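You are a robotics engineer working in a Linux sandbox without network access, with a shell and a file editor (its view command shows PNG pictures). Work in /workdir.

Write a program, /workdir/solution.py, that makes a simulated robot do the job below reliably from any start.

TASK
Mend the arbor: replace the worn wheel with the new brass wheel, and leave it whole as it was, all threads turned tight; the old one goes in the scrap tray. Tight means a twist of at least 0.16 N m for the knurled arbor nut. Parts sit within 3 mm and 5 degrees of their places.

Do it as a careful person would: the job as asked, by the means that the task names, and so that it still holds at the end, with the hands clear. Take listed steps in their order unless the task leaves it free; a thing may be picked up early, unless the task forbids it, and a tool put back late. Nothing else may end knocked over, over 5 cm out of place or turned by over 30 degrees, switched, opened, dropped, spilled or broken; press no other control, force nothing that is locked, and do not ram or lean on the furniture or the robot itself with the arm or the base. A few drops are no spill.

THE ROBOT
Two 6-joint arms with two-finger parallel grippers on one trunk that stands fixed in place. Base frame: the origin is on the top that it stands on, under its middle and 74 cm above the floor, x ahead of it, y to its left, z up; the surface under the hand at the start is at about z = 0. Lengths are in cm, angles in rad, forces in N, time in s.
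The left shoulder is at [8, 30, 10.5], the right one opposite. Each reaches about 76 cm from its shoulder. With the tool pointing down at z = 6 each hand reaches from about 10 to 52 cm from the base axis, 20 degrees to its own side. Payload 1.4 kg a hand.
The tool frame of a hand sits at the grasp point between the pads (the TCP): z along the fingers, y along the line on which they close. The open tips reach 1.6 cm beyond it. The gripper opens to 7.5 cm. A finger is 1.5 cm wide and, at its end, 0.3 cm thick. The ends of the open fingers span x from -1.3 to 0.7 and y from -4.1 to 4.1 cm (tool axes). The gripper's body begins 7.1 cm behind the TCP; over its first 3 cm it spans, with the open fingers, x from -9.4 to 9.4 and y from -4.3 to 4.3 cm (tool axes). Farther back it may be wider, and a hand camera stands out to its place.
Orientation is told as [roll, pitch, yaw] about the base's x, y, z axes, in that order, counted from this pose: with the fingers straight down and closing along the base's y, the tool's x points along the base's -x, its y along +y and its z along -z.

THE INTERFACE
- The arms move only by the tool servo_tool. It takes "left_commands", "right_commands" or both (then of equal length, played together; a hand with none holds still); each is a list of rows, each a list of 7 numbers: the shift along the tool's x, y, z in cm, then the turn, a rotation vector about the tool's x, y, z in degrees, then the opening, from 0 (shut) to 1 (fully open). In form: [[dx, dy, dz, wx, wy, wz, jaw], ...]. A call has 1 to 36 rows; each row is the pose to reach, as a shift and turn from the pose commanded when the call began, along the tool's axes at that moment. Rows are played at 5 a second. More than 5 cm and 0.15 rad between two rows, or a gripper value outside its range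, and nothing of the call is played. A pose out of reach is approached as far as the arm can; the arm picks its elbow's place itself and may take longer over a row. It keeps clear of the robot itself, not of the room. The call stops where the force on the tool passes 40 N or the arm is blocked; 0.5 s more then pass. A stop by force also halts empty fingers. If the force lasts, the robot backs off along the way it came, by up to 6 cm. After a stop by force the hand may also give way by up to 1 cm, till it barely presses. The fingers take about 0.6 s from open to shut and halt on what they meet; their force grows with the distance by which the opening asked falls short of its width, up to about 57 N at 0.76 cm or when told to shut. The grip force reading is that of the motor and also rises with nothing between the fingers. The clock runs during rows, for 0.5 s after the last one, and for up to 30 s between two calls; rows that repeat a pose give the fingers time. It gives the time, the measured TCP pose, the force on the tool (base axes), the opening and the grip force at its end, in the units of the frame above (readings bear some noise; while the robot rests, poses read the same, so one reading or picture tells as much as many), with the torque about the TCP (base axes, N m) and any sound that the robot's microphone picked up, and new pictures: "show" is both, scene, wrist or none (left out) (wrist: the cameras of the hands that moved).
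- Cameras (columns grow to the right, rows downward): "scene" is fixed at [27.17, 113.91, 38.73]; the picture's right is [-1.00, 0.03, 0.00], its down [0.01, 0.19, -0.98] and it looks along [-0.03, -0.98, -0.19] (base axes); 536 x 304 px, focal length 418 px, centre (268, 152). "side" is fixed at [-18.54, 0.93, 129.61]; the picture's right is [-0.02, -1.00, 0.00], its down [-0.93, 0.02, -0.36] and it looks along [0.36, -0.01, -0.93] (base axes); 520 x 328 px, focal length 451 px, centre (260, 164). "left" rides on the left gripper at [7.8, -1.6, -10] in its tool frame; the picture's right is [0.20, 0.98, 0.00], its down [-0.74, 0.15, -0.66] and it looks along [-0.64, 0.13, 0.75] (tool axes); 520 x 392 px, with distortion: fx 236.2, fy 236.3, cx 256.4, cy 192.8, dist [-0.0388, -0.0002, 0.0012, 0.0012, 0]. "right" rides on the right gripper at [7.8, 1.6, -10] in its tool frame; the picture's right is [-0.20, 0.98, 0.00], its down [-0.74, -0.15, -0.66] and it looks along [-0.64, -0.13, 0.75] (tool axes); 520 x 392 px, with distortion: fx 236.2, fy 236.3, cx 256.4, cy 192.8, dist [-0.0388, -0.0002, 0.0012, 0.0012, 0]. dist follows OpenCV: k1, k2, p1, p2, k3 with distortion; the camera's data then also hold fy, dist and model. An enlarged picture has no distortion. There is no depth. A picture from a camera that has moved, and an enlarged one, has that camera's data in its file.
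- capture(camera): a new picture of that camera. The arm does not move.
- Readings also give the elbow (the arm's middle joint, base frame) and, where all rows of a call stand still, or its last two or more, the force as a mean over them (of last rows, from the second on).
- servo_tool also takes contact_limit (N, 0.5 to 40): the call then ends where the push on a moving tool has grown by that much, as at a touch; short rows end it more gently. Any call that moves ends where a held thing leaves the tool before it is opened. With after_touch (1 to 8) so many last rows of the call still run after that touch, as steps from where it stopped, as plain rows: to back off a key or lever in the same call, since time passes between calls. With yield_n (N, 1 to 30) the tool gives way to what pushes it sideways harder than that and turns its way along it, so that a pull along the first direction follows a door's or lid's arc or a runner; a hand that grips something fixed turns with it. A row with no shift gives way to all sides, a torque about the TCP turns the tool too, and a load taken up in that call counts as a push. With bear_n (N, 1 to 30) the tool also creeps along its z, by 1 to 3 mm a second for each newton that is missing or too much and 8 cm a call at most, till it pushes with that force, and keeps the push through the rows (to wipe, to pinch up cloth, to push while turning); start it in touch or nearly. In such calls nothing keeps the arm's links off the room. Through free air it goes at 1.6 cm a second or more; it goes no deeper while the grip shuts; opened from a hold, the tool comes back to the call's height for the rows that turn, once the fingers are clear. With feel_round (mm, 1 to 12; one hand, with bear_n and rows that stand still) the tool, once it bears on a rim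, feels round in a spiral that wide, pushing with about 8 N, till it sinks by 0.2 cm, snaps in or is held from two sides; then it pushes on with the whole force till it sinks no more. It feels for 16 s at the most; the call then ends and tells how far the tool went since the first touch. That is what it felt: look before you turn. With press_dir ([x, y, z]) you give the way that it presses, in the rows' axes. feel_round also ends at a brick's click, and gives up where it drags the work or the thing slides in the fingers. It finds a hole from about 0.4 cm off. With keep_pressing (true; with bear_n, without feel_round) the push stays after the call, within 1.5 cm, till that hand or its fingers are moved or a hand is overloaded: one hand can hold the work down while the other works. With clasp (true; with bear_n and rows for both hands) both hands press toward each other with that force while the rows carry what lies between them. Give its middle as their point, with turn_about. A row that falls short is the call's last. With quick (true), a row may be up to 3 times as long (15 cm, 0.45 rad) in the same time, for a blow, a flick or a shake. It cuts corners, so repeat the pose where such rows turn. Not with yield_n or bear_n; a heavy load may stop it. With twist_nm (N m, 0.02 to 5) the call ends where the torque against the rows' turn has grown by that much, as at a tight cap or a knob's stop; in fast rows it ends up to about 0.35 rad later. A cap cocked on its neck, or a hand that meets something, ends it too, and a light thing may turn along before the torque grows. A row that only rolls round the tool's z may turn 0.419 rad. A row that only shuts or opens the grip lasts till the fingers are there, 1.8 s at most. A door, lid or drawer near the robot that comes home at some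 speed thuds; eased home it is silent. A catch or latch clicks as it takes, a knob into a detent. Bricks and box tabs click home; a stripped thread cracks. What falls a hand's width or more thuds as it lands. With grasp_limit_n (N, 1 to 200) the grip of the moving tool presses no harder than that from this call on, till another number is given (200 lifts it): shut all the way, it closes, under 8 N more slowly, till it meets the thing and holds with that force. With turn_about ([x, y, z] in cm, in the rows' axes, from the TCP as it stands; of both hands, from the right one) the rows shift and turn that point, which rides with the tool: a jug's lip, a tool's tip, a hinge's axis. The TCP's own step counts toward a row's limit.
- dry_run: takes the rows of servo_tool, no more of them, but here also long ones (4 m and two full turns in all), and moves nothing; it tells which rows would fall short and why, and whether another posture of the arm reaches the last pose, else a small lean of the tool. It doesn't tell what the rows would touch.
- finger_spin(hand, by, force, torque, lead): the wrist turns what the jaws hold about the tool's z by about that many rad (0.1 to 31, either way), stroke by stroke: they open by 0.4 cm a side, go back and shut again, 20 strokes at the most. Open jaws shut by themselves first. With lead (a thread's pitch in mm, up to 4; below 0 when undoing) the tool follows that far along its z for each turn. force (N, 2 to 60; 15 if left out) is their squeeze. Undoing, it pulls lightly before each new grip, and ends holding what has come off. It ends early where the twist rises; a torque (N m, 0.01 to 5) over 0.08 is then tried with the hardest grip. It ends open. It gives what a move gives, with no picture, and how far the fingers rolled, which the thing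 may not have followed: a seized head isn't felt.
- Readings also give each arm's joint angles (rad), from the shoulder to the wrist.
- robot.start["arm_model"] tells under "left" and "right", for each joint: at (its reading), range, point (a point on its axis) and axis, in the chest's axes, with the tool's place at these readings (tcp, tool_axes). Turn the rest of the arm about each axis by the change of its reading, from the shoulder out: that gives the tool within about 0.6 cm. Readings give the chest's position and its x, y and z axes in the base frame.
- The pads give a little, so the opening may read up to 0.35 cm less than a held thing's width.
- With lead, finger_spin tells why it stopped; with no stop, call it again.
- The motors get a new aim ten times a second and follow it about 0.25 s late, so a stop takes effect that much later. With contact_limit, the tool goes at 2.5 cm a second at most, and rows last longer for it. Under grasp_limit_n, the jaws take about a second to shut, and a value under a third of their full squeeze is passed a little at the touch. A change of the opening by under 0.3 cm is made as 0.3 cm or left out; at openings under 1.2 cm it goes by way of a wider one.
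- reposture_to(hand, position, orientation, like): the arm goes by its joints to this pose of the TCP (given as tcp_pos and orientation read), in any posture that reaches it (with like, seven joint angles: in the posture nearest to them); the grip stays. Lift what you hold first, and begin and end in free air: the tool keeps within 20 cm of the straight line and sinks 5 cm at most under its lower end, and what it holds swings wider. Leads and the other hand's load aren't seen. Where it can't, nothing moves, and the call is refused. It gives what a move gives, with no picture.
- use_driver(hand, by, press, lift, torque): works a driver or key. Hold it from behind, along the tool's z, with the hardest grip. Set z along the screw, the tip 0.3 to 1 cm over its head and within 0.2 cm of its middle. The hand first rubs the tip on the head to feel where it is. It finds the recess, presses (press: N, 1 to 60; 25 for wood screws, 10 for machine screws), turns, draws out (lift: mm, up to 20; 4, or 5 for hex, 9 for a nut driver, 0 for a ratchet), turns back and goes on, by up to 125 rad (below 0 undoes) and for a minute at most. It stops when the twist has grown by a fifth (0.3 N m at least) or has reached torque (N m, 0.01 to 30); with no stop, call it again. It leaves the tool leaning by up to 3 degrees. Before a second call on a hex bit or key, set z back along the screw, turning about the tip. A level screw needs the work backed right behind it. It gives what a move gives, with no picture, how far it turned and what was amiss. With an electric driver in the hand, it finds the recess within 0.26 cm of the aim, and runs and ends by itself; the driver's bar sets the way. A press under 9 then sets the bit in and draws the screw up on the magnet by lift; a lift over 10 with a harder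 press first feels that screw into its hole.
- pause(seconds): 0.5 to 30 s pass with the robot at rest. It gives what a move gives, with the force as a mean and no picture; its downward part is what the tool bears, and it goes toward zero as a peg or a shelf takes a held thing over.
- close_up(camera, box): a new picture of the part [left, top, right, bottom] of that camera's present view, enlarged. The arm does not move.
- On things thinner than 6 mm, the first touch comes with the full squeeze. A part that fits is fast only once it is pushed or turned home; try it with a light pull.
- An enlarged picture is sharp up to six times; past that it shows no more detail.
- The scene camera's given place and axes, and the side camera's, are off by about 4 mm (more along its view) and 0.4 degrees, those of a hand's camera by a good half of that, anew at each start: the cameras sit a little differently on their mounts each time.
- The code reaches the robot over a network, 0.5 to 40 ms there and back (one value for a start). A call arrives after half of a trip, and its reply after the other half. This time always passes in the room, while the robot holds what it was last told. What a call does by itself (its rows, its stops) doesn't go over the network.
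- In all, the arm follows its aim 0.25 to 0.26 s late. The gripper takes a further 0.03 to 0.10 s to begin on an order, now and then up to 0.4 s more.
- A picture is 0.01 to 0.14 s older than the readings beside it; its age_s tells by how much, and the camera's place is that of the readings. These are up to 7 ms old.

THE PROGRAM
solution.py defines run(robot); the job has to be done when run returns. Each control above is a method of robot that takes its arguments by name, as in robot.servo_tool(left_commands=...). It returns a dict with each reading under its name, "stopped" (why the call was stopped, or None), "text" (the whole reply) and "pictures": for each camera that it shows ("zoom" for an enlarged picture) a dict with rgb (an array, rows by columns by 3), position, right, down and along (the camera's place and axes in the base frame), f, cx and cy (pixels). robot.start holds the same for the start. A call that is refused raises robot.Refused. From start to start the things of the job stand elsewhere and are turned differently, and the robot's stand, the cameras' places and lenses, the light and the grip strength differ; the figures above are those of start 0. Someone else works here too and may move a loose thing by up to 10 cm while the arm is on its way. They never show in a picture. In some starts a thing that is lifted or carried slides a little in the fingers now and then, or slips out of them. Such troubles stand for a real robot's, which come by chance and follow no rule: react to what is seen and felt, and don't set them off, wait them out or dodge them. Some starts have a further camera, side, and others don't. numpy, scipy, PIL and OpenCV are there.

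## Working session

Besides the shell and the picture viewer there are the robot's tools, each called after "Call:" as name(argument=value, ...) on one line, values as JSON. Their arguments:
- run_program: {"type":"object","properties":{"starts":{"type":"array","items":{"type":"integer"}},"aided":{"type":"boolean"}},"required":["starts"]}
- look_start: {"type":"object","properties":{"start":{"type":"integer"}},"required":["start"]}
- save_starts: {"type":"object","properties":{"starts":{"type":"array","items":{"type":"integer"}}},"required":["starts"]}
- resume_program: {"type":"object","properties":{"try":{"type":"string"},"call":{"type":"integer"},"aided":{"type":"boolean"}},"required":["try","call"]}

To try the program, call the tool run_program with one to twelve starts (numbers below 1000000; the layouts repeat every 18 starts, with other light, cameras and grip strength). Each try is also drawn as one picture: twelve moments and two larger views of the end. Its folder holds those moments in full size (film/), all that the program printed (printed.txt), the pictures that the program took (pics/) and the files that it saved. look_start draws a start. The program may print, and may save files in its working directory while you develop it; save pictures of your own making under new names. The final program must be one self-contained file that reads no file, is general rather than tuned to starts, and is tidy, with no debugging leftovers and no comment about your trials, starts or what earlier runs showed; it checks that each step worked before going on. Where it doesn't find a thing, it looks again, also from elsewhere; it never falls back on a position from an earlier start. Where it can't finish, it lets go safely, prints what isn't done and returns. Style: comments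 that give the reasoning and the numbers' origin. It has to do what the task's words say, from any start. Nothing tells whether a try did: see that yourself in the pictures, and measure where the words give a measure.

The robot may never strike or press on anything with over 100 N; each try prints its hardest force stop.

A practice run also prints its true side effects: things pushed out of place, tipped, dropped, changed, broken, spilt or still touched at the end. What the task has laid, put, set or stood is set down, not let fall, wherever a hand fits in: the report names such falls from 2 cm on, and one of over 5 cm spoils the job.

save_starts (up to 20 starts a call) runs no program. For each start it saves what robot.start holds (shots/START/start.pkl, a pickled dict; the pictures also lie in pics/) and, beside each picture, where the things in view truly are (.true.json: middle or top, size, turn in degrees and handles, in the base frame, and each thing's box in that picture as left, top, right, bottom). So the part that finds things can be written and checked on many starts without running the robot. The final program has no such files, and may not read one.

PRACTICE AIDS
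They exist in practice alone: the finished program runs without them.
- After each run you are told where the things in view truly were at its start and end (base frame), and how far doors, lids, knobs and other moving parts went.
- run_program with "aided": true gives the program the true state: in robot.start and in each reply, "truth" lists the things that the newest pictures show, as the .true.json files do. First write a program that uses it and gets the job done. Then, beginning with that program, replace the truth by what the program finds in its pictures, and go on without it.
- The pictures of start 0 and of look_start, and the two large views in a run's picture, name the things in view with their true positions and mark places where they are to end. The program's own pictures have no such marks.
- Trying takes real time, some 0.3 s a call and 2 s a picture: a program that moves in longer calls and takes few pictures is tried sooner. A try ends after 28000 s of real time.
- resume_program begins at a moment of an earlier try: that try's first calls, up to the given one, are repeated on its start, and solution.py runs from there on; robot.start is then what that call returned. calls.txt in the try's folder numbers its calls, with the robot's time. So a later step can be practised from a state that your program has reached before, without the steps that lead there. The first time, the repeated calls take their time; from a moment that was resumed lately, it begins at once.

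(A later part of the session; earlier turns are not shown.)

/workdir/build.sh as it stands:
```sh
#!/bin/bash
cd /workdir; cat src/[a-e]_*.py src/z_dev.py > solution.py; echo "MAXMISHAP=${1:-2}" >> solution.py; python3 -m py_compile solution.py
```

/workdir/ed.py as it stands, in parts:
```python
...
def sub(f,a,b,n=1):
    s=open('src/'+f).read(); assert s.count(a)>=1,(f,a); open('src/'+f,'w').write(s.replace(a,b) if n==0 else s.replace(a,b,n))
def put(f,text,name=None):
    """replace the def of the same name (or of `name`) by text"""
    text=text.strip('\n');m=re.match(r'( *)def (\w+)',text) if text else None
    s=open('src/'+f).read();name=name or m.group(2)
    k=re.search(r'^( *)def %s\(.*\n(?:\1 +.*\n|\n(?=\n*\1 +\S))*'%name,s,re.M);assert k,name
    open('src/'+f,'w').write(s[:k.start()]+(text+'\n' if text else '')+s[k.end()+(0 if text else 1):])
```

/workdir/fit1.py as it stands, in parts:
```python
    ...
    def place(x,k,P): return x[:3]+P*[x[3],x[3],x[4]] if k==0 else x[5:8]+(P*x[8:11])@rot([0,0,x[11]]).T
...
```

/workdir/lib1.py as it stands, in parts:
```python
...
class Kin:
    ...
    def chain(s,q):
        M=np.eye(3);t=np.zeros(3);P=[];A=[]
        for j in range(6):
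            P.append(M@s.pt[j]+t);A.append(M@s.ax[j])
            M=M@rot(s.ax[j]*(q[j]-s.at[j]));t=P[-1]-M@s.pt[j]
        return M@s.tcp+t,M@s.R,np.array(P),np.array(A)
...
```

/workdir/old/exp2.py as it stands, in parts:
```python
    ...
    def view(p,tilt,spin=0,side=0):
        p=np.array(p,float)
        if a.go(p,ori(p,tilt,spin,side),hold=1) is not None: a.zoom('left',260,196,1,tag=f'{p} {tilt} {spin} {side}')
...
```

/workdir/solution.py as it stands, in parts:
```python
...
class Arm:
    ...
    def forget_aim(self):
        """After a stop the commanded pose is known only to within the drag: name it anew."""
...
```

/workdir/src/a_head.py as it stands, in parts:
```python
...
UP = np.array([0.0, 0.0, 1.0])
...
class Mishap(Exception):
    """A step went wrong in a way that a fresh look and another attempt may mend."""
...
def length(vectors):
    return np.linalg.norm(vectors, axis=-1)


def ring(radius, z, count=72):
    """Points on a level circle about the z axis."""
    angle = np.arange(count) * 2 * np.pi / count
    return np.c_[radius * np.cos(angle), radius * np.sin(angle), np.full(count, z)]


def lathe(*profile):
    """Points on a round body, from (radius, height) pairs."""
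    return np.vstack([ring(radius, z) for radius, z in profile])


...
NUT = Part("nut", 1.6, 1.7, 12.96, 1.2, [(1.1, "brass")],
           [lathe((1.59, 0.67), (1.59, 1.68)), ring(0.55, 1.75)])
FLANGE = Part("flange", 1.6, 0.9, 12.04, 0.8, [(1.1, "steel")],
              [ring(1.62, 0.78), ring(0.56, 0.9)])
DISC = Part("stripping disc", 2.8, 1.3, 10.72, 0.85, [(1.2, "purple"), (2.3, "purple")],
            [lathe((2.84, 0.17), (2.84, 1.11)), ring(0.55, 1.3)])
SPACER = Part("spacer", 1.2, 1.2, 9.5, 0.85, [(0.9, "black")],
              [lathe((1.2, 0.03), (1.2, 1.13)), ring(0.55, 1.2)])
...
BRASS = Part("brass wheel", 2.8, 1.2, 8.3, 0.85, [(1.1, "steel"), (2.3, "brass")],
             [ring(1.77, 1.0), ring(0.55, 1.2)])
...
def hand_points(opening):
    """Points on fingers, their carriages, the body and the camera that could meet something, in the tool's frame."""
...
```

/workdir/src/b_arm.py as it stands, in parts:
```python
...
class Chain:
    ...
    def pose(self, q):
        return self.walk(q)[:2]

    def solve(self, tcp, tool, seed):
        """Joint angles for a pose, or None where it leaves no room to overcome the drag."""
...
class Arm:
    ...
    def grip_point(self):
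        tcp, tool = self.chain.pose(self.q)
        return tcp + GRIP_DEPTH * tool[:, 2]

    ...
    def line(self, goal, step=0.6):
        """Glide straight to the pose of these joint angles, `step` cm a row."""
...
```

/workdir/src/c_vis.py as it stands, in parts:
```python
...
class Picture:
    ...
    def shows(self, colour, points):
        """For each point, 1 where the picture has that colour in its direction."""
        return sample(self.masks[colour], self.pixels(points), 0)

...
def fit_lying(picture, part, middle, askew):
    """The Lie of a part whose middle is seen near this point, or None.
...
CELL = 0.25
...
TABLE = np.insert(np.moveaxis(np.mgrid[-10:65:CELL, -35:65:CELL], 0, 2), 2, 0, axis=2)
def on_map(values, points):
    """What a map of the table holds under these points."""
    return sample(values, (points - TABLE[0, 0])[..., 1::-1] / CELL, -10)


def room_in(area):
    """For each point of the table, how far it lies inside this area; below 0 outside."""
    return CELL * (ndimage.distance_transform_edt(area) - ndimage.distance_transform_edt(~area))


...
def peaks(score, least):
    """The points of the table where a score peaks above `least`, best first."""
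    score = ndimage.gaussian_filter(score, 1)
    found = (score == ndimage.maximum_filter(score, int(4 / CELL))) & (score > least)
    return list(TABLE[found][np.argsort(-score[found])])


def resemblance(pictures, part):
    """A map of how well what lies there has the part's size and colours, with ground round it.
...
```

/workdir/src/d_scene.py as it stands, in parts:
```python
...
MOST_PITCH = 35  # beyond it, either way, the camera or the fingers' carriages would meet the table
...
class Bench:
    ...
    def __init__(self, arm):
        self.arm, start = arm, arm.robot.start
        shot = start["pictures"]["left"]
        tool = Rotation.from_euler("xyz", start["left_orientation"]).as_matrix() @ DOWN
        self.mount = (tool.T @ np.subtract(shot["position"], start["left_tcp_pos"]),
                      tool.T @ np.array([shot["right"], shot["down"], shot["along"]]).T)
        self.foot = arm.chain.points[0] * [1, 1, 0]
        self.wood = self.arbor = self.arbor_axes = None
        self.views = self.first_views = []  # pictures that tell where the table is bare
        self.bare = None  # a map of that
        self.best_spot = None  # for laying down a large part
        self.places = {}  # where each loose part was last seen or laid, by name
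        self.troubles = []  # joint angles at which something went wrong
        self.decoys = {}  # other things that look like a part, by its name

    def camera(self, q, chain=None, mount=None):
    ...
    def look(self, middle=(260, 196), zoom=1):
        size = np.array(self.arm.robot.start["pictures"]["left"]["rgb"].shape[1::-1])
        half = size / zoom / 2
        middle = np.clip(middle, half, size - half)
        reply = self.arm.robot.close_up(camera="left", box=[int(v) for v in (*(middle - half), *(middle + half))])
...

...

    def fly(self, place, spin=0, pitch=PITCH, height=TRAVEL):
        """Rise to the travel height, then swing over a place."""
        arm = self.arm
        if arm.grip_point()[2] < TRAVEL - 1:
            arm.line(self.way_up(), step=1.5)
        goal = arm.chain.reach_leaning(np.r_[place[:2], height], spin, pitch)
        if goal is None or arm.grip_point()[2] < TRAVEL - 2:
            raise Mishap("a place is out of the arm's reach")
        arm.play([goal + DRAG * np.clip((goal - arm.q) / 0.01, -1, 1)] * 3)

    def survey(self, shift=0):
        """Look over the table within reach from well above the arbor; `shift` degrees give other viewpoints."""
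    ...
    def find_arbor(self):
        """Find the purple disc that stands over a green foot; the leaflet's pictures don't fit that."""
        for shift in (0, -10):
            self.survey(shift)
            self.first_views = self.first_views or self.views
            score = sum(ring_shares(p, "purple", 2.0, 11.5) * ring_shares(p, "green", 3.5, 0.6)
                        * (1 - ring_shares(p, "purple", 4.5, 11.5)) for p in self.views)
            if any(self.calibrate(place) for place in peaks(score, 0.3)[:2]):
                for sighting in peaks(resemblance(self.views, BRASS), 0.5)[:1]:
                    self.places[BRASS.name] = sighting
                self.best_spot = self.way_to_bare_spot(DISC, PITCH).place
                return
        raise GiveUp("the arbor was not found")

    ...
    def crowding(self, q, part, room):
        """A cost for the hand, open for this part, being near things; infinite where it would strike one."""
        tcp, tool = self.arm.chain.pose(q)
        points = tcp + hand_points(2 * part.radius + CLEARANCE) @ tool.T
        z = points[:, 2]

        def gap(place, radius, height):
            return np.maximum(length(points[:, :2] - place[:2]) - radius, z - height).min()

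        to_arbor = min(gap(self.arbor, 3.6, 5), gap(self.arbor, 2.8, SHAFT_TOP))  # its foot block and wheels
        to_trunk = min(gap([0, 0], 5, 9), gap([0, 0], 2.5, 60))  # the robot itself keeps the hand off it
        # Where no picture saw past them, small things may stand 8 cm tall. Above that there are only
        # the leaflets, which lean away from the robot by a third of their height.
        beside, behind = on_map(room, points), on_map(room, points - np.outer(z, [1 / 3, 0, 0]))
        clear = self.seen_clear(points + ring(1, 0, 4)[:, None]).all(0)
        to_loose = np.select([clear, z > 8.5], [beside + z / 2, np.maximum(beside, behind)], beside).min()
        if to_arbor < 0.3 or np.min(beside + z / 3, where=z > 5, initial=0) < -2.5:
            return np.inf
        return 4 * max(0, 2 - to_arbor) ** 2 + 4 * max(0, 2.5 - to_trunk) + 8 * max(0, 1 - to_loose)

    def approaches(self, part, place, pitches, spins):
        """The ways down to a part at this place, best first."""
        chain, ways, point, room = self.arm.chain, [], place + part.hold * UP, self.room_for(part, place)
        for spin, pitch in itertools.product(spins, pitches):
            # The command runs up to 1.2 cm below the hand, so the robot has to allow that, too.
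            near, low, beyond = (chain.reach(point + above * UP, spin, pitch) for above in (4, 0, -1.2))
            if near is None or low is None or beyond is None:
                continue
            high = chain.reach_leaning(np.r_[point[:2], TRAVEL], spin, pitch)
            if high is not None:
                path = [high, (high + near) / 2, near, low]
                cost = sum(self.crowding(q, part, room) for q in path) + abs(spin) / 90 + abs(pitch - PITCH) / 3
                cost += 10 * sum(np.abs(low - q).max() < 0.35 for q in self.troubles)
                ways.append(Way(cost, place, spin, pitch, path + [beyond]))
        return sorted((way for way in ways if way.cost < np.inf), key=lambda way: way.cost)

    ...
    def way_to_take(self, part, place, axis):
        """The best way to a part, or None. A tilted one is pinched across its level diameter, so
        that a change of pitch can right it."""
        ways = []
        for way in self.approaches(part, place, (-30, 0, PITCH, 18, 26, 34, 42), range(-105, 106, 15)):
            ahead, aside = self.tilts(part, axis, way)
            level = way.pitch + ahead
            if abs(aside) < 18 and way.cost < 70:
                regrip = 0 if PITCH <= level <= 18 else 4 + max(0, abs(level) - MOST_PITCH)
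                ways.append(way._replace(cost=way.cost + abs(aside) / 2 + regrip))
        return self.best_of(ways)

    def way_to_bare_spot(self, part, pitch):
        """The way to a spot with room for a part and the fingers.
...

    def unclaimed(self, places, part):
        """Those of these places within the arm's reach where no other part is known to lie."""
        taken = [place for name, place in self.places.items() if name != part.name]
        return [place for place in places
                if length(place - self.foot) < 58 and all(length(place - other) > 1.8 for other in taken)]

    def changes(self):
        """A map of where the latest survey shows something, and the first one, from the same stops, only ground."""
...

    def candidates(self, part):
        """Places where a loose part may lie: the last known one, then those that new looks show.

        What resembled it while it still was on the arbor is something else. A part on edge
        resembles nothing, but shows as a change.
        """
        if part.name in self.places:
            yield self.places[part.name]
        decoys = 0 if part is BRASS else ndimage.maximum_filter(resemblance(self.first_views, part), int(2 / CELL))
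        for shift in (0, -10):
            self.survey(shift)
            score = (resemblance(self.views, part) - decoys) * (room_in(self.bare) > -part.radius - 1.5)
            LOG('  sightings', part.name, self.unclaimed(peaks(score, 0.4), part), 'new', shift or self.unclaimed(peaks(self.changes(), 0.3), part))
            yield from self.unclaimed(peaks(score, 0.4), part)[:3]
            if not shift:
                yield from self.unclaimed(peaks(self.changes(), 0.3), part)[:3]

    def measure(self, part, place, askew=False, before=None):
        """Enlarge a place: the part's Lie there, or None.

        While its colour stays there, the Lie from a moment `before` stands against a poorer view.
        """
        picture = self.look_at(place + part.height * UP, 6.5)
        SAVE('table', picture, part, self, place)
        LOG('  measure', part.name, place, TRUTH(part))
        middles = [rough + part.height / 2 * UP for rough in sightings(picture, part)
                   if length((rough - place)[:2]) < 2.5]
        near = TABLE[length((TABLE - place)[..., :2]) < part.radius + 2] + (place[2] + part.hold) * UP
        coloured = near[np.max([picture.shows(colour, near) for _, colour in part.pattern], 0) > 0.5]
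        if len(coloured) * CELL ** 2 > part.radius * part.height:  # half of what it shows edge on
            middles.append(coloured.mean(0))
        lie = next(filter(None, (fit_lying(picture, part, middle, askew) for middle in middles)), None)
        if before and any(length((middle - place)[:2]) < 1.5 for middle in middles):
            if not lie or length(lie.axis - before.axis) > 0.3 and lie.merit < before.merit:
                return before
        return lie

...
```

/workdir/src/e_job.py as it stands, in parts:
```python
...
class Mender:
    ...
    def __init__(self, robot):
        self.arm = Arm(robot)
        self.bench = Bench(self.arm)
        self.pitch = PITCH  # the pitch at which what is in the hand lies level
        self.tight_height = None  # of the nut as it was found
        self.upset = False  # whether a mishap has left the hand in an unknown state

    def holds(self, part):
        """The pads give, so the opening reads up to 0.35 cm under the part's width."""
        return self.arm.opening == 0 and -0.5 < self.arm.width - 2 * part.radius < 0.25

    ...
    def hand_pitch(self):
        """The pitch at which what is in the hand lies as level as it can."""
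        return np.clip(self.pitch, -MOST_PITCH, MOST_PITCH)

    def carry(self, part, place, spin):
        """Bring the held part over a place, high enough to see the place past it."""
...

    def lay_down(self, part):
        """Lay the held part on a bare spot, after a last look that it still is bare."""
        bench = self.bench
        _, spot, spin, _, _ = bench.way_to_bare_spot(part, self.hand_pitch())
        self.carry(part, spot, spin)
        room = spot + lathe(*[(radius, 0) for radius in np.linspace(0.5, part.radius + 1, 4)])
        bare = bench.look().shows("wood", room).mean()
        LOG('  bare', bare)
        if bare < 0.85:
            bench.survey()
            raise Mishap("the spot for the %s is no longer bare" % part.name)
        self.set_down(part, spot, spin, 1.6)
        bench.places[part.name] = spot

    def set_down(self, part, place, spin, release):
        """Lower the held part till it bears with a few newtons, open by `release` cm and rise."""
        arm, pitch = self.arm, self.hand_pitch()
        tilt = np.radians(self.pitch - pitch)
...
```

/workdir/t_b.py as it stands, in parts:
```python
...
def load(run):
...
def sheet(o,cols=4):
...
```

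```bash
cd /workdir && cp solution.py old/final_c6a.py; cat lg.sh lg2.sh ed.py t_b.py t_tk.py; ls runs | grep ^026; for d in runs/026*; do echo == $d; cut -c1-110 $d/printed.txt | uniq -c; done
```

```text
#!/bin/bash
# lg.sh run_start  : log round mishaps
python3 - "$@" <<'PY'
import sys,re
for r in sys.argv[1:]:
    print('---',r)
    blocks=open('runs/%s/log.txt'%r).read().split('s == ')
    for b in blocks[1:]:
        if 'MISHAP' in b or b.count('attitude')>1 or 'sightings' in b:
            L=b.split('\n');print('==',L[0][:28])
            for l in L[1:]:
                if re.search('MISHAP|attitude|sightings|spot|gripped|measure|  set |best|push',l):
                    l=re.sub(r'array|[(),]|stopped in row.*tool; the commanded pose is now the measured one','',l);l=re.sub(r'(\d\.\d)\d',r'\1',l);l=re.sub(r'\[ +','[',l);l=re.sub(r' +\]',']',l);l=re.sub(r'/\d+s','',l);print(re.sub(' +',' ',l)[:150])
PY
#!/bin/bash
# lg2.sh run  from to
awk -F/ -v a=$2 -v b=$3 '$1>=a && $1<=b' runs/$1/log.txt | grep -E "==|MISHAP|attitude|bare|gripped|measure| set |sightings|attempt" | sed -E "s/array|[(),']//g; s/([0-9]\.[0-9])[0-9]+/\1/g; s/\/[0-9]+s//; s/ +/ /g; s/\[ /[/g; s/ \]/]/g; s/attempt <lambda> //; s/ _play2 play//" | cut -c1-125
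import re
def sub(f,a,b,n=1):
    s=open('src/'+f).read(); assert s.count(a)>=1,(f,a); open('src/'+f,'w').write(s.replace(a,b) if n==0 else s.replace(a,b,n))
def put(f,text,name=None):
    """replace the def of the same name (or of `name`) by text"""
    text=text.strip('\n');m=re.match(r'( *)def (\w+)',text) if text else None
    s=open('src/'+f).read();name=name or m.group(2)
    k=re.search(r'^( *)def %s\(.*\n(?:\1 +.*\n|\n(?=\n*\1 +\S))*'%name,s,re.M);assert k,name
    open('src/'+f,'w').write(s[:k.start()]+(text+'\n' if text else '')+s[k.end()+(0 if text else 1):])
import pickle,sys,time,glob,re
exec(''.join(open('src/'+f).read() for f in ('a_head.py','b_arm.py','c_vis.py','d_scene.py')))
np.set_printoptions(precision=2,suppress=True,linewidth=200,legacy='1.25')
def LOG(*a):pass
SAVE=TRUTH=LOG
class RB:
    def dry_run(s,**k):return {'text':'every row is in reach'}
def pic(shot,q):
    p=Picture(shot,q);p.rgb=shot['rgb'];return p
def load(run):
    d=pickle.load(open('runs/'+run+'/bench.pkl','rb'));rb=RB();rb.start=d['start'];arm=Arm(rb);b=Bench(arm)
    arm.chain=copy.copy(arm.chain);arm.chain.__dict__.update(d['chain']);b.__dict__.update(d['bench']);b.things=list(d['things'].values())
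    b.map_table([pic(*v) for v in d['views']]);return b
def saves(run):
    for s in pickle.load(open('runs/'+run+'/saves.pkl','rb')):
        p=pic(s['shot'],s['q']);p.eye,p.axes=s['eye'],s['axes'];p.sort_colours(s['wood']);s['p']=p;s['P']={P.name:P for P in PARTS}[s['part']];yield s
def bgr(p): return np.ascontiguousarray(p.rgb[...,::-1])
def dots(im,px,col=(0,255,0),r=1):
    for u in px: cv2.circle(im,tuple(np.rint(u).astype(int)),r,col,-1)
def sheet(o,cols=4):
    while len(o)%cols:o.append(o[0]*0)
    cv2.imwrite('view/m.png',np.vstack([np.hstack(o[i:i+cols]) for i in range(0,len(o),cols)]))
from t_b import *
import t_b
b=load(sys.argv[1]);P={p.name[0]:p for p in PARTS[::-1]};P['d']=DISC;P['s']=SPACER
b.best_of=lambda ways:sorted(ways,key=lambda w:w.cost)
for a in sys.argv[2:]:
    k,x,y=a.split(',');print(a,[(w.spin,w.pitch,round(w.cost)) for w in b.way_to_take(P[k],np.array([float(x),float(y),0]),UP)[:9]])
026_start31
026_start40
026_start45
026_start48
== runs/026_start31
      1 Mishap: a pose was out of reach
      1 ok spacer [4.75 4.25] -45 42 72 94
      2 Mishap: the hand met something above the stripping disc
      1 Mishap: a pose was out of reach
      1 ok stripping disc [ 7.  -4.5] 105 -30 54 278
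     10 Mishap: the spot for the flange is no longer bare
      1 FAIL flange [8.5  1.25] 90 -30 64 there were too many mishaps
      1 ok nut [4.5  5.25] -30 42 54 106
      1 ok brass wheel [32.   22.25] -75 26 10 46
      1 ok spacer [30.75 12.  ] 0 12 21 43
      7 Mishap: the spot for the stripping disc is no longer bare
      1 Traceback (most recent call last):
      1   File "solution.py", line 1386, in attempt
      1     return step(part)
      1   File "solution.py", line 1500, in <lambda>
      1     m.attempt(lambda p:(b.fly(b.arbor),m.take_level(p),m.lay_down(p)),P);print('ok',P.name,t[:2],way.spin,way.
      1                                        ~~~~~~~~~~~~^^^
      1   File "solution.py", line 1205, in take_level
      1     self.lay_down(part)
      1     ~~~~~~~~~~~~~^^^^^^
      1   File "solution.py", line 1136, in lay_down
      1     raise Mishap("the spot for the %s is no longer bare" % part.name)
      1 <run_path>.Mishap: the spot for the stripping disc is no longer bare
      1 
      1 During handling of the above exception, another exception occurred:
      1 
      1 Traceback (most recent call last):
      1   File "<frozen runpy>", line 203, in _run_module_as_main
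      1   File "<frozen runpy>", line 88, in _run_code
      1   File "solution.py", line 1468, in run
      1     try: _run(_S['rb'])
      1          ~~~~^^^^^^^^^^
      1   File "solution.py", line 1500, in _run
      1     m.attempt(lambda p:(b.fly(b.arbor),m.take_level(p),m.lay_down(p)),P);print('ok',P.name,t[:2],way.spin,way.
      1     ~~~~~~~~~^^^^^^^^^^^^^^^^^^^^^^^^^^^^^^^^^^^^^^^^^^^^^^^^^^^^^^^^^^^
      1   File "solution.py", line 1391, in attempt
      1     MISHAP()
      1     ~~~~~~^^
      1   File "solution.py", line 1458, in MISHAP
      1     if _S['mish'] > MAXMISHAP: raise SystemError('dev stop')
      1                                ^^^^^^^^^^^^^^^^^^^^^^^^^^^^^
      1 SystemError: dev stop
== runs/026_start40
      1 ok nut [19.  2.] -45 18 8 99
      1 ok brass wheel [37.75  1.5 ] 30 26 28 49
      5 Mishap: the spot for the spacer is no longer bare
      1 Mishap: stopped in row 5 (left hand): the held thing left the tool; the commanded pose is now the measured one
      1 FAIL spacer [38.  11.5] 75 12 37 the spacer was not found where the hand can take it
      1 ok stripping disc [23.75 12.  ] 30 34 16 103
      1 setup nut the hand met something above the nut
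      1 ok nut [36.25 17.5 ] 75 -30 27 96
== runs/026_start45
      1 FAIL spacer [ 6.25 -0.75] 90 -30 73 the spacer was not found where the hand can take it
      1 ok stripping disc [8.75 5.  ] -75 34 21 48
      1 setup flange the hand met something above the flange
      1 ok flange [5.25 4.75] 105 -30 71 97
      1 ok nut [11.25 -1.5 ] -15 18 20 53
      1 ok brass wheel [29.75 17.  ] 30 18 14 54
      1 Mishap: the fingers closed to 0.0 cm, not on the spacer
      1 Mishap: a pose was out of reach
      1 FAIL spacer [33.25 -0.5 ] 45 18 45 the spacer was not found where the hand can take it
      1 ok stripping disc [18.75  3.25] -75 18 17 47
      1 ok nut [37.25 20.5 ] -45 34 29 86
== runs/026_start48
      1 setup spacer a pose was out of reach
      1 ok spacer [6.5 2. ] -75 42 61 65
      1 ok stripping disc [5. 7.] -30 34 17 92
      1 setup flange a pose was out of reach
     10 Mishap: a pose was out of reach
      1 FAIL flange [6.25 3.25] -60 42 48 there were too many mishaps
      1 Mishap: stopped in row 8 (left hand): the force on the tool passed its limit at 46 N (the readings are from af
      1 Mishap: stopped in row 8 (left hand): the force on the tool passed its limit at 48 N (the readings are from af
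      1 Mishap: stopped in row 8 (left hand): the force on the tool passed its limit at 47 N (the readings are from af
      1 Mishap: stopped in row 8 (left hand): the force on the tool passed its limit at 46 N (the readings are from af
      1 Mishap: stopped in row 7 (left hand): the force on the tool passed its limit at 46 N (the readings are from af
      1 Mishap: stopped in row 7 (left hand): the force on the tool passed its limit at 45 N (the readings are from af
      1 Mishap: stopped in row 7 (left hand): the force on the tool passed its limit at 44 N (the readings are from af
      1 Mishap: stopped in row 7 (left hand): the force on the tool passed its limit at 45 N (the readings are from af
      1 ok nut [33.25  9.5 ] 30 18 67 200
      1 Mishap: the spot for the brass wheel is no longer bare
      1 ok brass wheel [30.25 24.25] -90 12 8 148
      1 ok spacer [12.75 11.5 ] 30 26 14 46
      1 ok stripping disc [32.5  13.75] 0 42 58 91
      1 Mishap: stopped in row 1 (left hand): the held thing left the tool; the commanded pose is now the measured one
      1 ok nut [31. 26.] 45 12 17 128
```

```bash
cd /workdir && grep -n -E "MISHAP|== " runs/026_start48/log.txt | cut -c1-150 | sed -n 1,60p | awk '{print substr($0,1,140)}' | uniq -f2 | head -40
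```

```text
4:50/75s == x {'brass wheel': array([20.5 , 17.25,  0.  ])}
51:219/430s == relocate spacer [15.5 -6.5  0. ] (61.18662872763817, array([6.5, 2. , 0. ]), -75, 42)
58:238/462s == fetch spacer
72:276/527s == relocate stripping disc [15.5  7.   0. ] (16.98903931074168, array([5., 7., 0.]), -30, 34)
80:300/566s == fetch stripping disc
100:354/659s == relocate flange [29. 16.  0.] (48.233847576360525, array([6.25, 3.25, 0.  ]), -60, 42)
112:378/698s == fetch flange
113:382/701s MISHAP flange a pose was out of reach [5.96 3.04 1.49] T[6.3  2.9  0.05] y-174 t0
116:388/707s MISHAP flange a pose was out of reach [5.89 3.09 1.53] T[6.3  2.9  0.05] y-174 t0
119:394/713s MISHAP flange a pose was out of reach [5.86 3.08 1.57] T[6.3  2.9  0.05] y-174 t0
122:400/719s MISHAP flange a pose was out of reach [5.89 3.08 1.57] T[6.3  2.9  0.05] y-174 t0
128:412/730s MISHAP flange a pose was out of reach [5.87 3.06 1.64] T[6.3  2.9  0.05] y-174 t0
131:418/736s MISHAP flange a pose was out of reach [6.01 3.05 1.64] T[6.3  2.9  0.05] y-174 t0
134:424/742s MISHAP flange a pose was out of reach [5.98 3.14 1.63] T[6.3  2.9  0.05] y-174 t0
149:473/816s MISHAP flange a pose was out of reach [5.61 3.28 5.51] T[6.3  2.9  0.05] y-174 t0
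156:487/838s MISHAP flange a pose was out of reach [5.96 3.62 4.97] T[6.3  2.9  0.05] y-174 t0
160:490/841s == relocate nut [17.  -0.5  0. ] (66.90349105461574, array([33.25,  9.5 ,  0.  ]), 30, 18)
172:514/881s == fetch nut
173:518/886s MISHAP nut stopped in row 8 (left hand): the force on the tool passed its limit at 46 N (the readings are from after the stop);
176:524/893s MISHAP nut stopped in row 8 (left hand): the force on the tool passed its limit at 48 N (the readings are from after the stop);
179:530/900s MISHAP nut stopped in row 8 (left hand): the force on the tool passed its limit at 47 N (the readings are from after the stop);
182:536/906s MISHAP nut stopped in row 8 (left hand): the force on the tool passed its limit at 46 N (the readings are from after the stop);
185:542/913s MISHAP nut stopped in row 7 (left hand): the force on the tool passed its limit at 46 N (the readings are from after the stop);
188:548/920s MISHAP nut stopped in row 7 (left hand): the force on the tool passed its limit at 45 N (the readings are from after the stop);
191:554/927s MISHAP nut stopped in row 7 (left hand): the force on the tool passed its limit at 44 N (the readings are from after the stop);
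194:560/933s MISHAP nut stopped in row 7 (left hand): the force on the tool passed its limit at 45 N (the readings are from after the stop);
232:656/1081s == relocate brass wheel [20.5  17.25  0.  ] (7.850258111953735, array([30.25, 24.25,  0.  ]), -90, 12)
240:680/1121s == fetch brass wheel
249:730/1201s MISHAP brass wheel the spot for the brass wheel is no longer bare [33.21 20.25 20.7 ] T[33.5 19.7 19.9] y-176 t12
265:771/1269s == relocate spacer [15.5 -6.5  0. ] (14.318980693817139, array([12.75, 11.5 ,  0.  ]), 30, 26)
273:795/1311s == fetch spacer
284:822/1356s == relocate stripping disc [15.5  7.   0. ] (58.15826828429118, array([32.5 , 13.75,  0.  ]), 0, 42)
292:848/1395s == fetch stripping disc
312:901/1486s == relocate nut [29. 19.  0.] (17.340322494506836, array([31., 26.,  0.]), 45, 12)
324:924/1527s == fetch nut
339:949/1568s MISHAP nut stopped in row 1 (left hand): the held thing left the tool; the commanded pose is now the measured one [19.81 17.47
```

```bash
cd /workdir && awk '($1>=373 && $1<=390)||($1>=509&&$1<=525)' runs/026_start48/trace.txt | sed -E 's/ +/ /g; s/\[ /[/g' | cut -c1-170; sed -n '382,388p' runs/026_start48/calls.txt | cut -c1-400
```

```text
373 692.4 glide<line<set_down g[6.33 3.54 4.43] cmd-g[-0.2 0.07 -0.39] lag[-8 8 17 -18 -24 2] F[0.6 0.6 1.6] T-0.04 w3.07 [-60. 41.]
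374 694.0 glide<line<set_down g[6.32 3.62 1.38] cmd-g[-0.18 0.02 -0.32] lag[-8 12 11 -15 -24 -8] F[-0.8 0.9 1.6] T0.02 w3.07 [-60. 41.]
375 695.7 glide<line<set_down g[6.03 3.14 1.03] cmd-g[0.02 0.58 -1.23] lag[-1 27 24 -24 11 -2] F[-0.6 2.4 8.2] T0.01 w3.07 [-59. 43.]
376 696.5 open<set_down<_run g[6.03 3.15 1.05] cmd-g[0. -0.01 -0.02] lag[0 0 1 -2 0 0] F[-0.2 -0.8 1.9] T0.03 w3.07 [-59. 43.]
377 697.4 open<set_down<_run g[5.94 3.14 1.07] cmd-g[0.09 -0. -0.03] lag[-2 0 1 -2 2 0] F[-0.7 0.1 1.2] T-0.01 w4.68 [-59. 43.]
378 698.6 glide<line<set_down g[5.88 3.12 1.44] cmd-g[0. 0. 0.] lag[0 0 0 0 0 0] F[0. -0.5 -2.5] T-0.02 w4.68 [-59. 43.]
379 699.3 open<recover<attempt g[5.88 3.12 1.44] cmd-g[0. 0. 0.] lag[0 0 0 0 0 0] F[0. 0.3 -2.3] T-0.02 w4.68 [-59. 43.]
380 700.0 open<recover<attempt g[5.88 3.04 1.49] cmd-g[0. 0.07 -0.05] lag[-1 -2 4 -2 0 0] F[0.3 0.8 -2.3] T0.01 w5.07 [-59. 43.]
382 701.8 glide<line<fly g[5.96 3.04 1.49] cmd-g[0. 0. 0.] lag[0 0 0 0 0 0] F[-1. 0.4 -2.2] T-0.01 w5.07 [-59. 43.]
385 705.1 open<recover<attempt g[5.96 3.04 1.49] cmd-g[0. 0. 0.] lag[0 0 0 0 0 0] F[0. 0.7 -1.8] T-0.01 w5.07 [-59. 43.]
386 705.8 open<recover<attempt g[5.96 3.04 1.49] cmd-g[0. 0. 0.] lag[0 0 0 0 0 0] F[-0.6 0.7 -2.2] T-0.01 w5.07 [-59. 43.]
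388 707.6 glide<line<fly g[5.89 3.09 1.53] cmd-g[0. 0. 0.] lag[0 0 0 0 0 0] F[0.3 -0.1 -3. ] T0.01 w5.07 [-59. 43.]
509 874.5 glide<line<set_down g[32.45 9.82 4.01] cmd-g[0.73 0.23 0.19] lag[-9 -2 -4 -14 17 -9] F[-0.5 -0.7 1. ] T-0.01 w3.07 [30. 16.]
510 875.8 glide<line<set_down g[32.15 10.09 1.09] cmd-g[0.94 0.04 0.12] lag[-9 1 -4 -26 16 -11] F[0.5 -0.3 3.2] T-0.02 w3.07 [30. 15.]
511 877.8 glide<line<set_down g[32.28 9.98 0.9 ] cmd-g[0.79 0.16 -0.98] lag[-9 20 19 -58 16 -11] F[-1.3 0.5 13.4] T0.10 w3.07 [30. 16.]
512 878.5 open<set_down<_run g[32.1 9.85 0.96] cmd-g[0.17 0.13 -0.06] lag[-6 2 0 -3 1 0] F[2.7 -0.5 7.7] T-0.04 w3.07 [30. 16.]
513 879.5 open<set_down<_run g[32.06 9.85 0.83] cmd-g[0.22 0.13 0.08] lag[-6 0 -3 0 1 -7] F[1.3 -1.4 2.7] T0.04 w4.66 [31. 16.]
514 881.8 glide<line<set_down g[31.82 10.24 2.02] cmd-g[0.43 -0.51 3.79] lag[-1 -77 -61 68 -13 -19] F[2.8 -2.8 -12.2] T0.18 w4.69 [30. 16.]
515 882.8 open<recover<attempt g[31.79 10.22 1.81] cmd-g[0.03 0.02 0.2 ] lag[-2 -3 -5 7 -2 -2] F[0.8 0. 1.4] T0.00 w4.66 [30. 16.]
516 883.7 open<recover<attempt g[31.84 10.28 1.77] cmd-g[-0.02 -0.03 0.25] lag[0 -3 -7 10 -3 -4] F[1.5 -0.2 2.4] T0.05 w5.05 [30. 17.]
518 886.5 glide<line<fly g[31.63 11.23 2.33] cmd-g[0. 0. 0.] lag[0 0 0 0 0 0] F[1.8 -1.9 -1.4] T0.06 w5.05 [31. 14.]
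521 889.8 open<recover<attempt g[31.61 11.24 2.28] cmd-g[0.01 -0.01 0.05] lag[0 0 -2 2 0 0] F[2.6 -2.1 0.2] T0.08 w5.05 [31. 14.]
522 890.6 open<recover<attempt g[31.61 11.24 2.28] cmd-g[0.01 -0.01 0.05] lag[0 0 -2 2 0 0] F[2.5 -2.6 -0.8] T0.04 w5.05 [31. 14.]
524 893.3 glide<line<fly g[31.18 11.78 2.47] cmd-g[0. 0. 0.] lag[0 0 0 0 0 0] F[2.3 -2.6 -0.1] T-0.01 w5.07 [31. 11.]
382 701.8 s servo_tool
383 704.3 s pause
384 704.3 s capture
385 705.1 s servo_tool
386 705.8 s servo_tool
387 706.6 s reposture_to
388 707.6 s servo_tool
```

```bash
cd /workdir && grep -n "== " runs/026_start45/log.txt | cut -c1-110 | sed -n 11,16p; grep -n "== " runs/026_start40/log.txt | cut -c1-110 | sed -n 5,9p; cat t_v.py
```

```text
169:527/922s == fetch brass wheel
183:562/975s == relocate spacer [ 6.95 -0.05  0.  ] (44.53251209284623, array([33.25, -0.5 ,  0.  ]), 45, 18)
202:653/1074s == fetch spacer
248:816/1329s == relocate stripping disc [21.5 25.   0. ] (17.346734257003646, array([18.75,  3.25,  0.  ]), -
256:840/1371s == fetch stripping disc
267:868/1418s == relocate nut [11.   8.5  0. ] (28.783490498860676, array([37.25, 20.5 ,  0.  ]), -45, 34)
102:327/606s == fetch brass wheel
113:355/655s == relocate spacer [38. 19.  0.] (37.20555609862091, array([38. , 11.5,  0. ]), 75, 12)
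121:379/695s == fetch spacer
184:696/1169s == relocate stripping disc [20.   8.5  0. ] (16.083396593729653, array([23.75, 12.  ,  0.  ]), 3
195:757/1259s == fetch stripping disc
from t_b import *
o=[]
for s in saves(sys.argv[1]):
    if s['tag']=='table' and str(s['n']) in sys.argv[2:]:
        p=s['p'];im=bgr(p).copy();dots(im,p.pixels(s['more'][0]+ring(s['P'].radius,.85,12)));im=cv2.resize(im,(400,300));cv2.putText(im,str(s['n']),(2,14),0,.5,(255,255,255));o.append(im)
sheet(o,3)
```

```bash
cd /workdir && sed -n 183,215p runs/026_start45/log.txt | sed -E "s/array|[(),']//g; s/\/[0-9]+s//; s/ +/ /g; s/\[ /[/g; s/ \]/]/g" | cut -c1-170; echo; sed -n 160,183p runs/026_start40/log.txt | grep -v -E "now|attempt" | sed -E "s/array|[(),']//g; s/\/[0-9]+s//; s/ +/ /g; s/\[ /[/g; s/ \]/]/g; s/ 0\.\]/]/g" | cut -c1-300
```

```text
562 == relocate spacer [6.95 -0.05 0.] 44.53251209284623 [33.25 -0.5 0.] 45 18
577 attitude None 15
606 sightings spacer [[6.25 0. 0.] [26.5 24. 0.]] new [[6.25 -0.5 0.]]
621 attitude None 15
622 attitude [26.5 24. 0.] -30 18 33.5 rank 0 15
627 measure spacer [26.5 24. 0.] 
627 fit 0 0 1 [27.71 24.9 0.06] [0. 0. 1.] [0.46 0.91] 0.06
629 measure spacer [27.25 27.75 0.] 
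629 fit 0 0 1 [26.99 27.74 0.33] [0. 0. 1.] [0.4 0.24] 0.33
629 fit 0 0 1 [27.7 27.66 0.52] [0.29 -0.08 0.95] [0.79 0.] 0.16
630 attitude [28.05 27.56 0.33] 105 18 17.2 rank 0 15
636 measure spacer [28.05 27.56 0.33] 
636 fit 0 0 1 [27.8 26.76 1.92] [0. 0. 1.] [0.66 0.19] 1.92
636 fit 0 0 1 [27.8 26.76 1.92] [0. 0. 1.] [0.65 0.19] 1.92
638 measure spacer [28.05 27.56 0.33] 
638 fit 0 0 1 [27.74 26.86 1.18] [0. 0. 1.] [0.58 0.25] 1.18
638 fit 0 0 1 [27.76 26.72 1.41] [0.04 -0.17 0.99] [0.7 0.2] 1.2
643 gripped [-0.01 0.03 0.1] [-1.1 0.2 0.2] 2.59 10.55719034799931
650 set spacer [-0.18 0.22 0.59] [0.5 -1.2 8.3] 
653 == fetch spacer
656 attitude [33.95 0.2 0.] -45 12 49.6 rank 0 18
661 measure spacer [33.95 0.2 0.] 
661 fit 0 0 1 [33.2 0.63 2.01] [0. 0. 1.] [0.64 0.23] 2.01
661 best 0.81 [33.27 -0.7 1.53] [-0.04 1. 0.06] 0.69 [33.21 -1.21 0.84] [0.41 0.5 0.76]
662 attitude [33.27 -0.64 0.4] -30 18 89.6 rank 0 6
668 measure spacer [33.27 -0.64 0.4] 
668 fit 0 0 1 [33.32 -0.32 0.32] [0. 0. 1.] [0.41 0.25] 0.32
668 fit 0 0 1 [33.44 -0.96 0.69] [0.1 -0.27 0.96] [0.88 0.] 0.34
669 attitude [33.61 -1.42 0.31] -45 0 38.2 rank 0 37
675 measure spacer [33.61 -1.42 0.31] 
675 fit 0 0 1 [33.4 -0.21 1.04] [0.06 -0.24 0.97] [0.68 0.] 0.73
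675 best 0.83 [33.56 -0.43 1.38] [0.2 0.63 0.75] 0.82 [33.52 -0.38 1.38] [-0.63 0.36 0.69] 0.79 [33.53 -0.42 1.38] [-0.19 -0.31 0.93]
677 measure spacer [33.61 -1.42 0.31] 

642 sightings spacer [[61.25 26.25] [11. 57.5] [47.5 63.] [57.75 25.25] [22. -12.5] [54. 34.] [-2.75 63.] [39. 46.5] [52. 43.5] [21. 0.75] [-6. -14.]] new [[15.5 12.75] [59. 44.] [5. 64.75]]
642 attitude None 0
643 attitude [11. 57.5] -105 0 31.4 rank 0 37
648 measure spacer [11. 57.5] T[18.8 9.] y134 t0
650 measure spacer [18.25 49.5] T[18.8 9.] y134 t0
650 fit 0 0 1 [17.53 50.01 -0.07] [0. 0. 1.] [0.33 0.46] -0.07
650 fit 0 0 1 [18.81 48.61 0.42] [0. 0. 1.] [0.47 0.32] 0.42
651 measure spacer [21. 60.] T[18.8 9.] y134 t0
651 fit 0 0 1 [20.81 59.91 0.01] [0. 0. 1.] [0.38 0.33] 0.01
651 fit 0 0 1 [21.02 60.06 0.41] [0. 0. 1.] [0.23 0.52] 0.41
651 attitude None 0
652 attitude [15.5 12.75] 15 12 18.7 rank 0 88
658 measure spacer [15.5 12.75] T[18.8 9.] y134 t0
659 attitude None 0
659 attitude None 0
688 sightings spacer [[-8. 14.5] [30.75 64.75] [15.5 56.5] [53.5 34.] [8.75 61.25] [51.75 54.75] [19.25 41.25] [56. 56.75] [-6.25 -14.25] [-0.75 20.75]] new -10
688 attitude None 0
688 attitude None 0
689 attitude [15.5 56.5] 45 34 21.7 rank 0 60
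694 measure spacer [15.5 56.5] T[18.8 9.] y134 t0
696 attitude [23.75 12.] 30 34 16.1 rank 0 15
```

```bash
cd /workdir && cat t_tray4.py | head -20; ls runs/026_start40/pics | awk -F_ '{print $1}' | tr '\n' ' ' | cut -c1-100; grep -E "^(61[0-9]|62[0-9]|70[0-9])/" runs/026_start40/log.txt | cut -c1-220 | head
```

```text
from t_b import *
import json
def raw(b,r,n):
    j=json.load(open('runs/%s/pics/%03d_zoom.json'%(r,n)));j['rgb']=cv2.imread('runs/%s/pics/%03d_zoom.png'%(r,n))[...,::-1]
    m=Bench(b.arm).mount;tool=Rotation.from_matrix(np.array([j['right'],j['down'],j['along']]).T@m[1].T).as_matrix();tcp=j['position']-tool@m[0]
    ch=b.arm.nominal;be=ch.bearing(tcp);q=ch.solve(tcp,tool,ch.zero+[-be,0,0,0,0,0]);return b.prepare(pic(j,q))
def rect(P):
    m=np.any([p.shows('red',TABLE+2.8*UP)>.5 for p in P],0)&~np.any([ndimage.binary_opening(p.shows('wood',TABLE+2.8*UP)>.5,iterations=3) for p in P],0)
    l,n=ndimage.label(m);pt=max((TABLE[l==k+1] for k in range(n)),key=len);c,s,a=cv2.minAreaRect(pt[:,:2].astype(np.float32));return np.r_[c,sorted(s),len(pt)*CELL**2].round(1)
if __name__=='__main__':
  o=[];import t_b;L=[];t_b.LOG=lambda *a:L.append(a)
  for r in sys.argv[1:]:
    b=load(r);S=[s for s in saves(r) if s['tag']=='tray'][0]['shot']['position'];F=sorted(glob.glob('runs/%s/pics/*zoom.json'%r));k=np.argmin([length(np.subtract(json.load(open(f))['position'],S)) for f in F]);n=int(F[k-1].split('/')[-1][:3])
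    p=raw(b,r,n);print(r,tray_in(b.views),tray_in([p]),np.array([l[2] for l in L[-2:]]).ravel());o.append(cv2.resize(bgr(p),(320,240)))
  sheet(o)
000 000 000 000 000 000 000 000 003 003 006 006 008 008 011 011 013 013 016 016 018 018 020 020 023 
610/1035s   now nutT[27.3   0.5   0.05] y-12 t0 flanT[31.5  22.6   0.05] y-65 t0 striT[15.   13.6   0.05] y-140 t0 spacT[18.8  9.   0. ] y134 t0 wornT[31.5 10.   8.3] y-90 t0 brasT[26.7 28.5  0. ] y-24 t0
610/1035s ['attempt', '<lambda>', 'take_level', 'lay_down', 'survey', 'fly', '_play2', 'play']
704/1182s   measure stripping disc [20.   8.5  0. ] T[15.   13.6   0.05] y-140 t0
```

```bash
cd /workdir && cat > t_was.py <<'E'
from t_b import *
o=[]
for r in sys.argv[1:]:
    b=load(r);V=b.views[:14];im=np.zeros(TABLE.shape[:2]+(3,),np.uint8);im[b.bare]=90
    for P,ch in ((SPACER,0),(NUT,2),(FLANGE,1)):
        pt=TABLE+P.hold*UP
        c,g=(sum(p.shows(k,pt) for p in V) for k in (P.pattern[0][1],'ground'))
        im[c>g,ch]=255
    o.append(cv2.resize(im[::-1,::-1],None,fx=1,fy=1))
sheet(o,3)
E
python3 t_was.py 026_start45 026_start40 026_start48 026_start31 024_start22 024_start29
```

```text
(no output)
```

View /workdir/view/m.png

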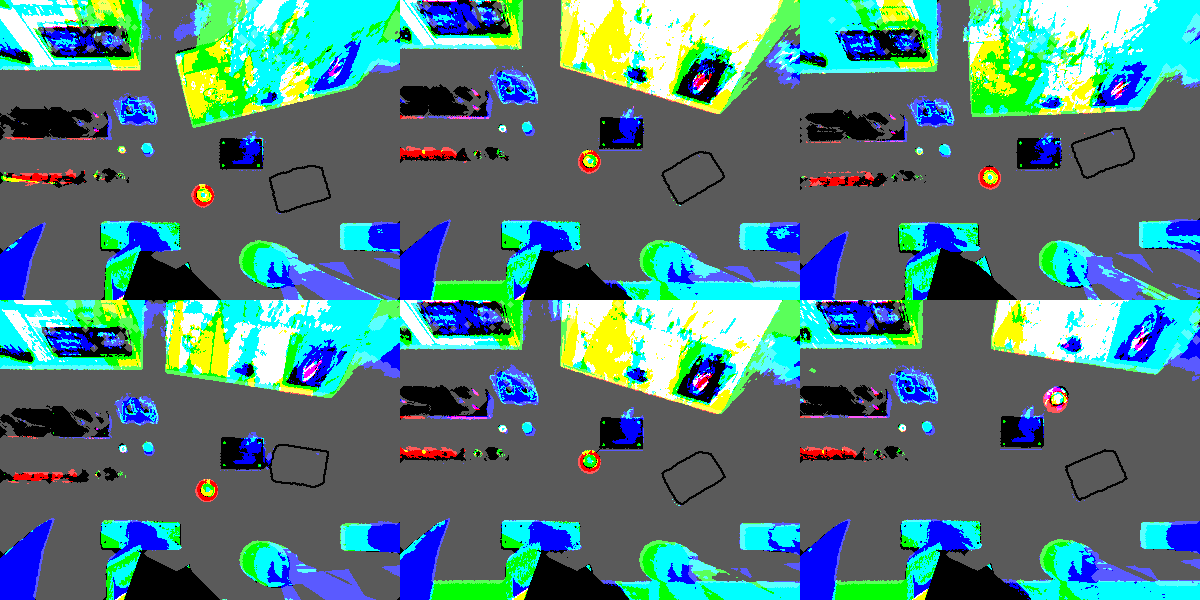

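```bash
cd /workdir && python3 - <<'E'
from ed import *
D,J='d_scene.py','e_job.py'
sub(D,'''        self.decoys = {}  # other things that look like a part, by its name
''','')
sub(D,'''        self.places = {}  # where each loose part was last seen or laid, by name
''','''        self.places = {}  # where each loose part was last seen or laid, by name
        self.first_places = {}
''')
sub(D,'''                    self.places[BRASS.name] = sighting
''','''                    self.places[BRASS.name] = self.first_places[BRASS.name] = sighting
''')
put(D,'''
    def is_other(self, part, place):
        """Whether what lies at a place is another part, or a thing of like colour that was there from the first."""
        if any(length(place - other) < 1.8 for name, other in self.places.items() if name != part.name):
            return True
        if part is BRASS or any(length(place - first) < BRASS.radius + 1 for first in self.first_places.values()):
            return False
        coloured, ground = (sum(view.shows(colour, place + ring(0.3, part.hold)).mean() for view in self.first_views)
                            for colour in (part.pattern[0][1], "ground"))
        return coloured > 2 * ground

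    def unclaimed(self, places, part):
        """Those of these places that are within the arm's reach and not taken by something else."""
        return [place for place in places if length(place - self.foot) < 58 and not self.is_other(part, place)]
''','unclaimed')
put(D,'''
    def candidates(self, part):
        """Places where a loose part may lie: the last known one, then those that new looks show.

        What resembled it while it still was on the arbor is something else. A part on edge
        resembles nothing, but shows as a change. Parts are carried near the arbor, so that counts too.
        """
        def likeliest(score, least):
            odds = score - length(TABLE - self.arbor) / 80
            return sorted(self.unclaimed(peaks(score, least), part), key=lambda place: -on_map(odds, place[None])[0])[:3]

        if part.name in self.places:
            yield self.places[part.name]
        decoys = 0 if part is BRASS else ndimage.maximum_filter(resemblance(self.first_views, part), int(2 / CELL))
        for shift in (0, -10):
            self.survey(shift)
            LOG('  sightings', part.name, likeliest((resemblance(self.views, part) - decoys) * (room_in(self.bare) > -part.radius - 1.5), .4), 'new', shift or likeliest(self.changes(), 0.3))
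            by_table = room_in(self.bare) > -part.radius - 1.5
            yield from likeliest((resemblance(self.views, part) - decoys) * by_table, 0.4)
            if not shift:
                yield from likeliest(self.changes(), 0.3)
''')
sub(D,'''        lie = next(filter(None, (fit_lying(picture, part, middle, askew) for middle in middles)), None)
''','''        lies = filter(None, (fit_lying(picture, part, middle, askew) for middle in middles))
        lie = next((lie for lie in lies if not self.is_other(part, lie.place)), None)
''')
sub(D,'cost += 10 * sum(','cost += 20 * sum(')
sub(D,'way.cost < 70:','way.cost < 85:')
sub(D,'4 + max(0, abs(level) - MOST_PITCH)','4 + max(0, level - MOST_PITCH, -level)')
sub(D,'''    def fly(self''','''    def back_off(self):
        """Draw a low hand from under the arbor's wheels, and from the trunk, where the robot would not let it rise."""
        arm = self.arm
        for middle, radius in ((self.arbor, DISC.radius), (np.zeros(3), TRUNK_RADIUS)):
            tcp, tool = arm.chain.pose(arm.q)
            away = min((tcp + hand_points(arm.width) @ tool.T - middle) * [1, 1, 0], key=length)
            if length(away) < radius + 1.5:
                arm.line(arm.chain.solve(tcp + 2.5 * away / length(away) + 0.3 * UP, tool, arm.q))

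    def fly(self''')
sub(D,'gap([0, 0], 5, 9)','gap([0, 0], TRUNK_RADIUS, 9)')
sub(D,'AHEAD = ','TRUNK_RADIUS = 5  # at its foot\nAHEAD = ')
put(J,'''
    def lay_down(self, part):
        """Lay the held part on a bare spot, after a last look that it still is bare where the part does not hide it."""
        bench = self.bench
        _, spot, spin, _, _ = bench.way_to_bare_spot(part, self.hand_pitch())
        self.carry(part, spot, spin)
        picture = bench.look()
        room = spot + lathe(*[(radius, 0) for radius in np.linspace(0.5, part.radius + 1, 4)])
        rays = room - picture.eye
        hidden = length(np.cross(rays, self.arm.grip_point() - picture.eye)) < (part.radius + 0.7) * length(rays)
        LOG('  bare', picture.shows("wood", room).mean(), hidden.mean(), np.maximum(picture.shows("wood", room), hidden).mean())
        if np.maximum(picture.shows("wood", room), hidden).mean() < 0.85:
            bench.survey()
            raise Mishap("the spot for the %s is no longer bare" % part.name)
        self.set_down(part, spot, spin, 1.6)
        bench.places[part.name] = spot
''')
sub(J,'''        self.upset = False

    def attempt''','''        self.upset = False
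        if arbor is not None and underside[2] < 5:
            self.bench.back_off()

    def attempt''')
E
grep -n "places\[" src/e_job.py
```

```text
197:        bench.places[part.name] = spot
371:        bench.places[part.name] = tray
377:        laid = self.bench.places[part.name]
388:            outward = bench.places[part.name] - bench.foot
```

```bash
cd /workdir && python3 - <<'E'
from ed import *
D,J='d_scene.py','e_job.py'
sub(J,'''        self.upset = False
        if arbor is not None and underside[2] < 5:
            self.bench.back_off()
''','''        if arbor is not None and underside[2] < 5:
            try:
                self.bench.back_off()
            except Mishap:  # that way is blocked, but the way up may be free
                arm.forget_aim()
        self.upset = False
''')
E
./build.sh 30 && cat src/x5.py >> solution.py && python3 -m py_compile solution.py
```

```text
(no output)
```

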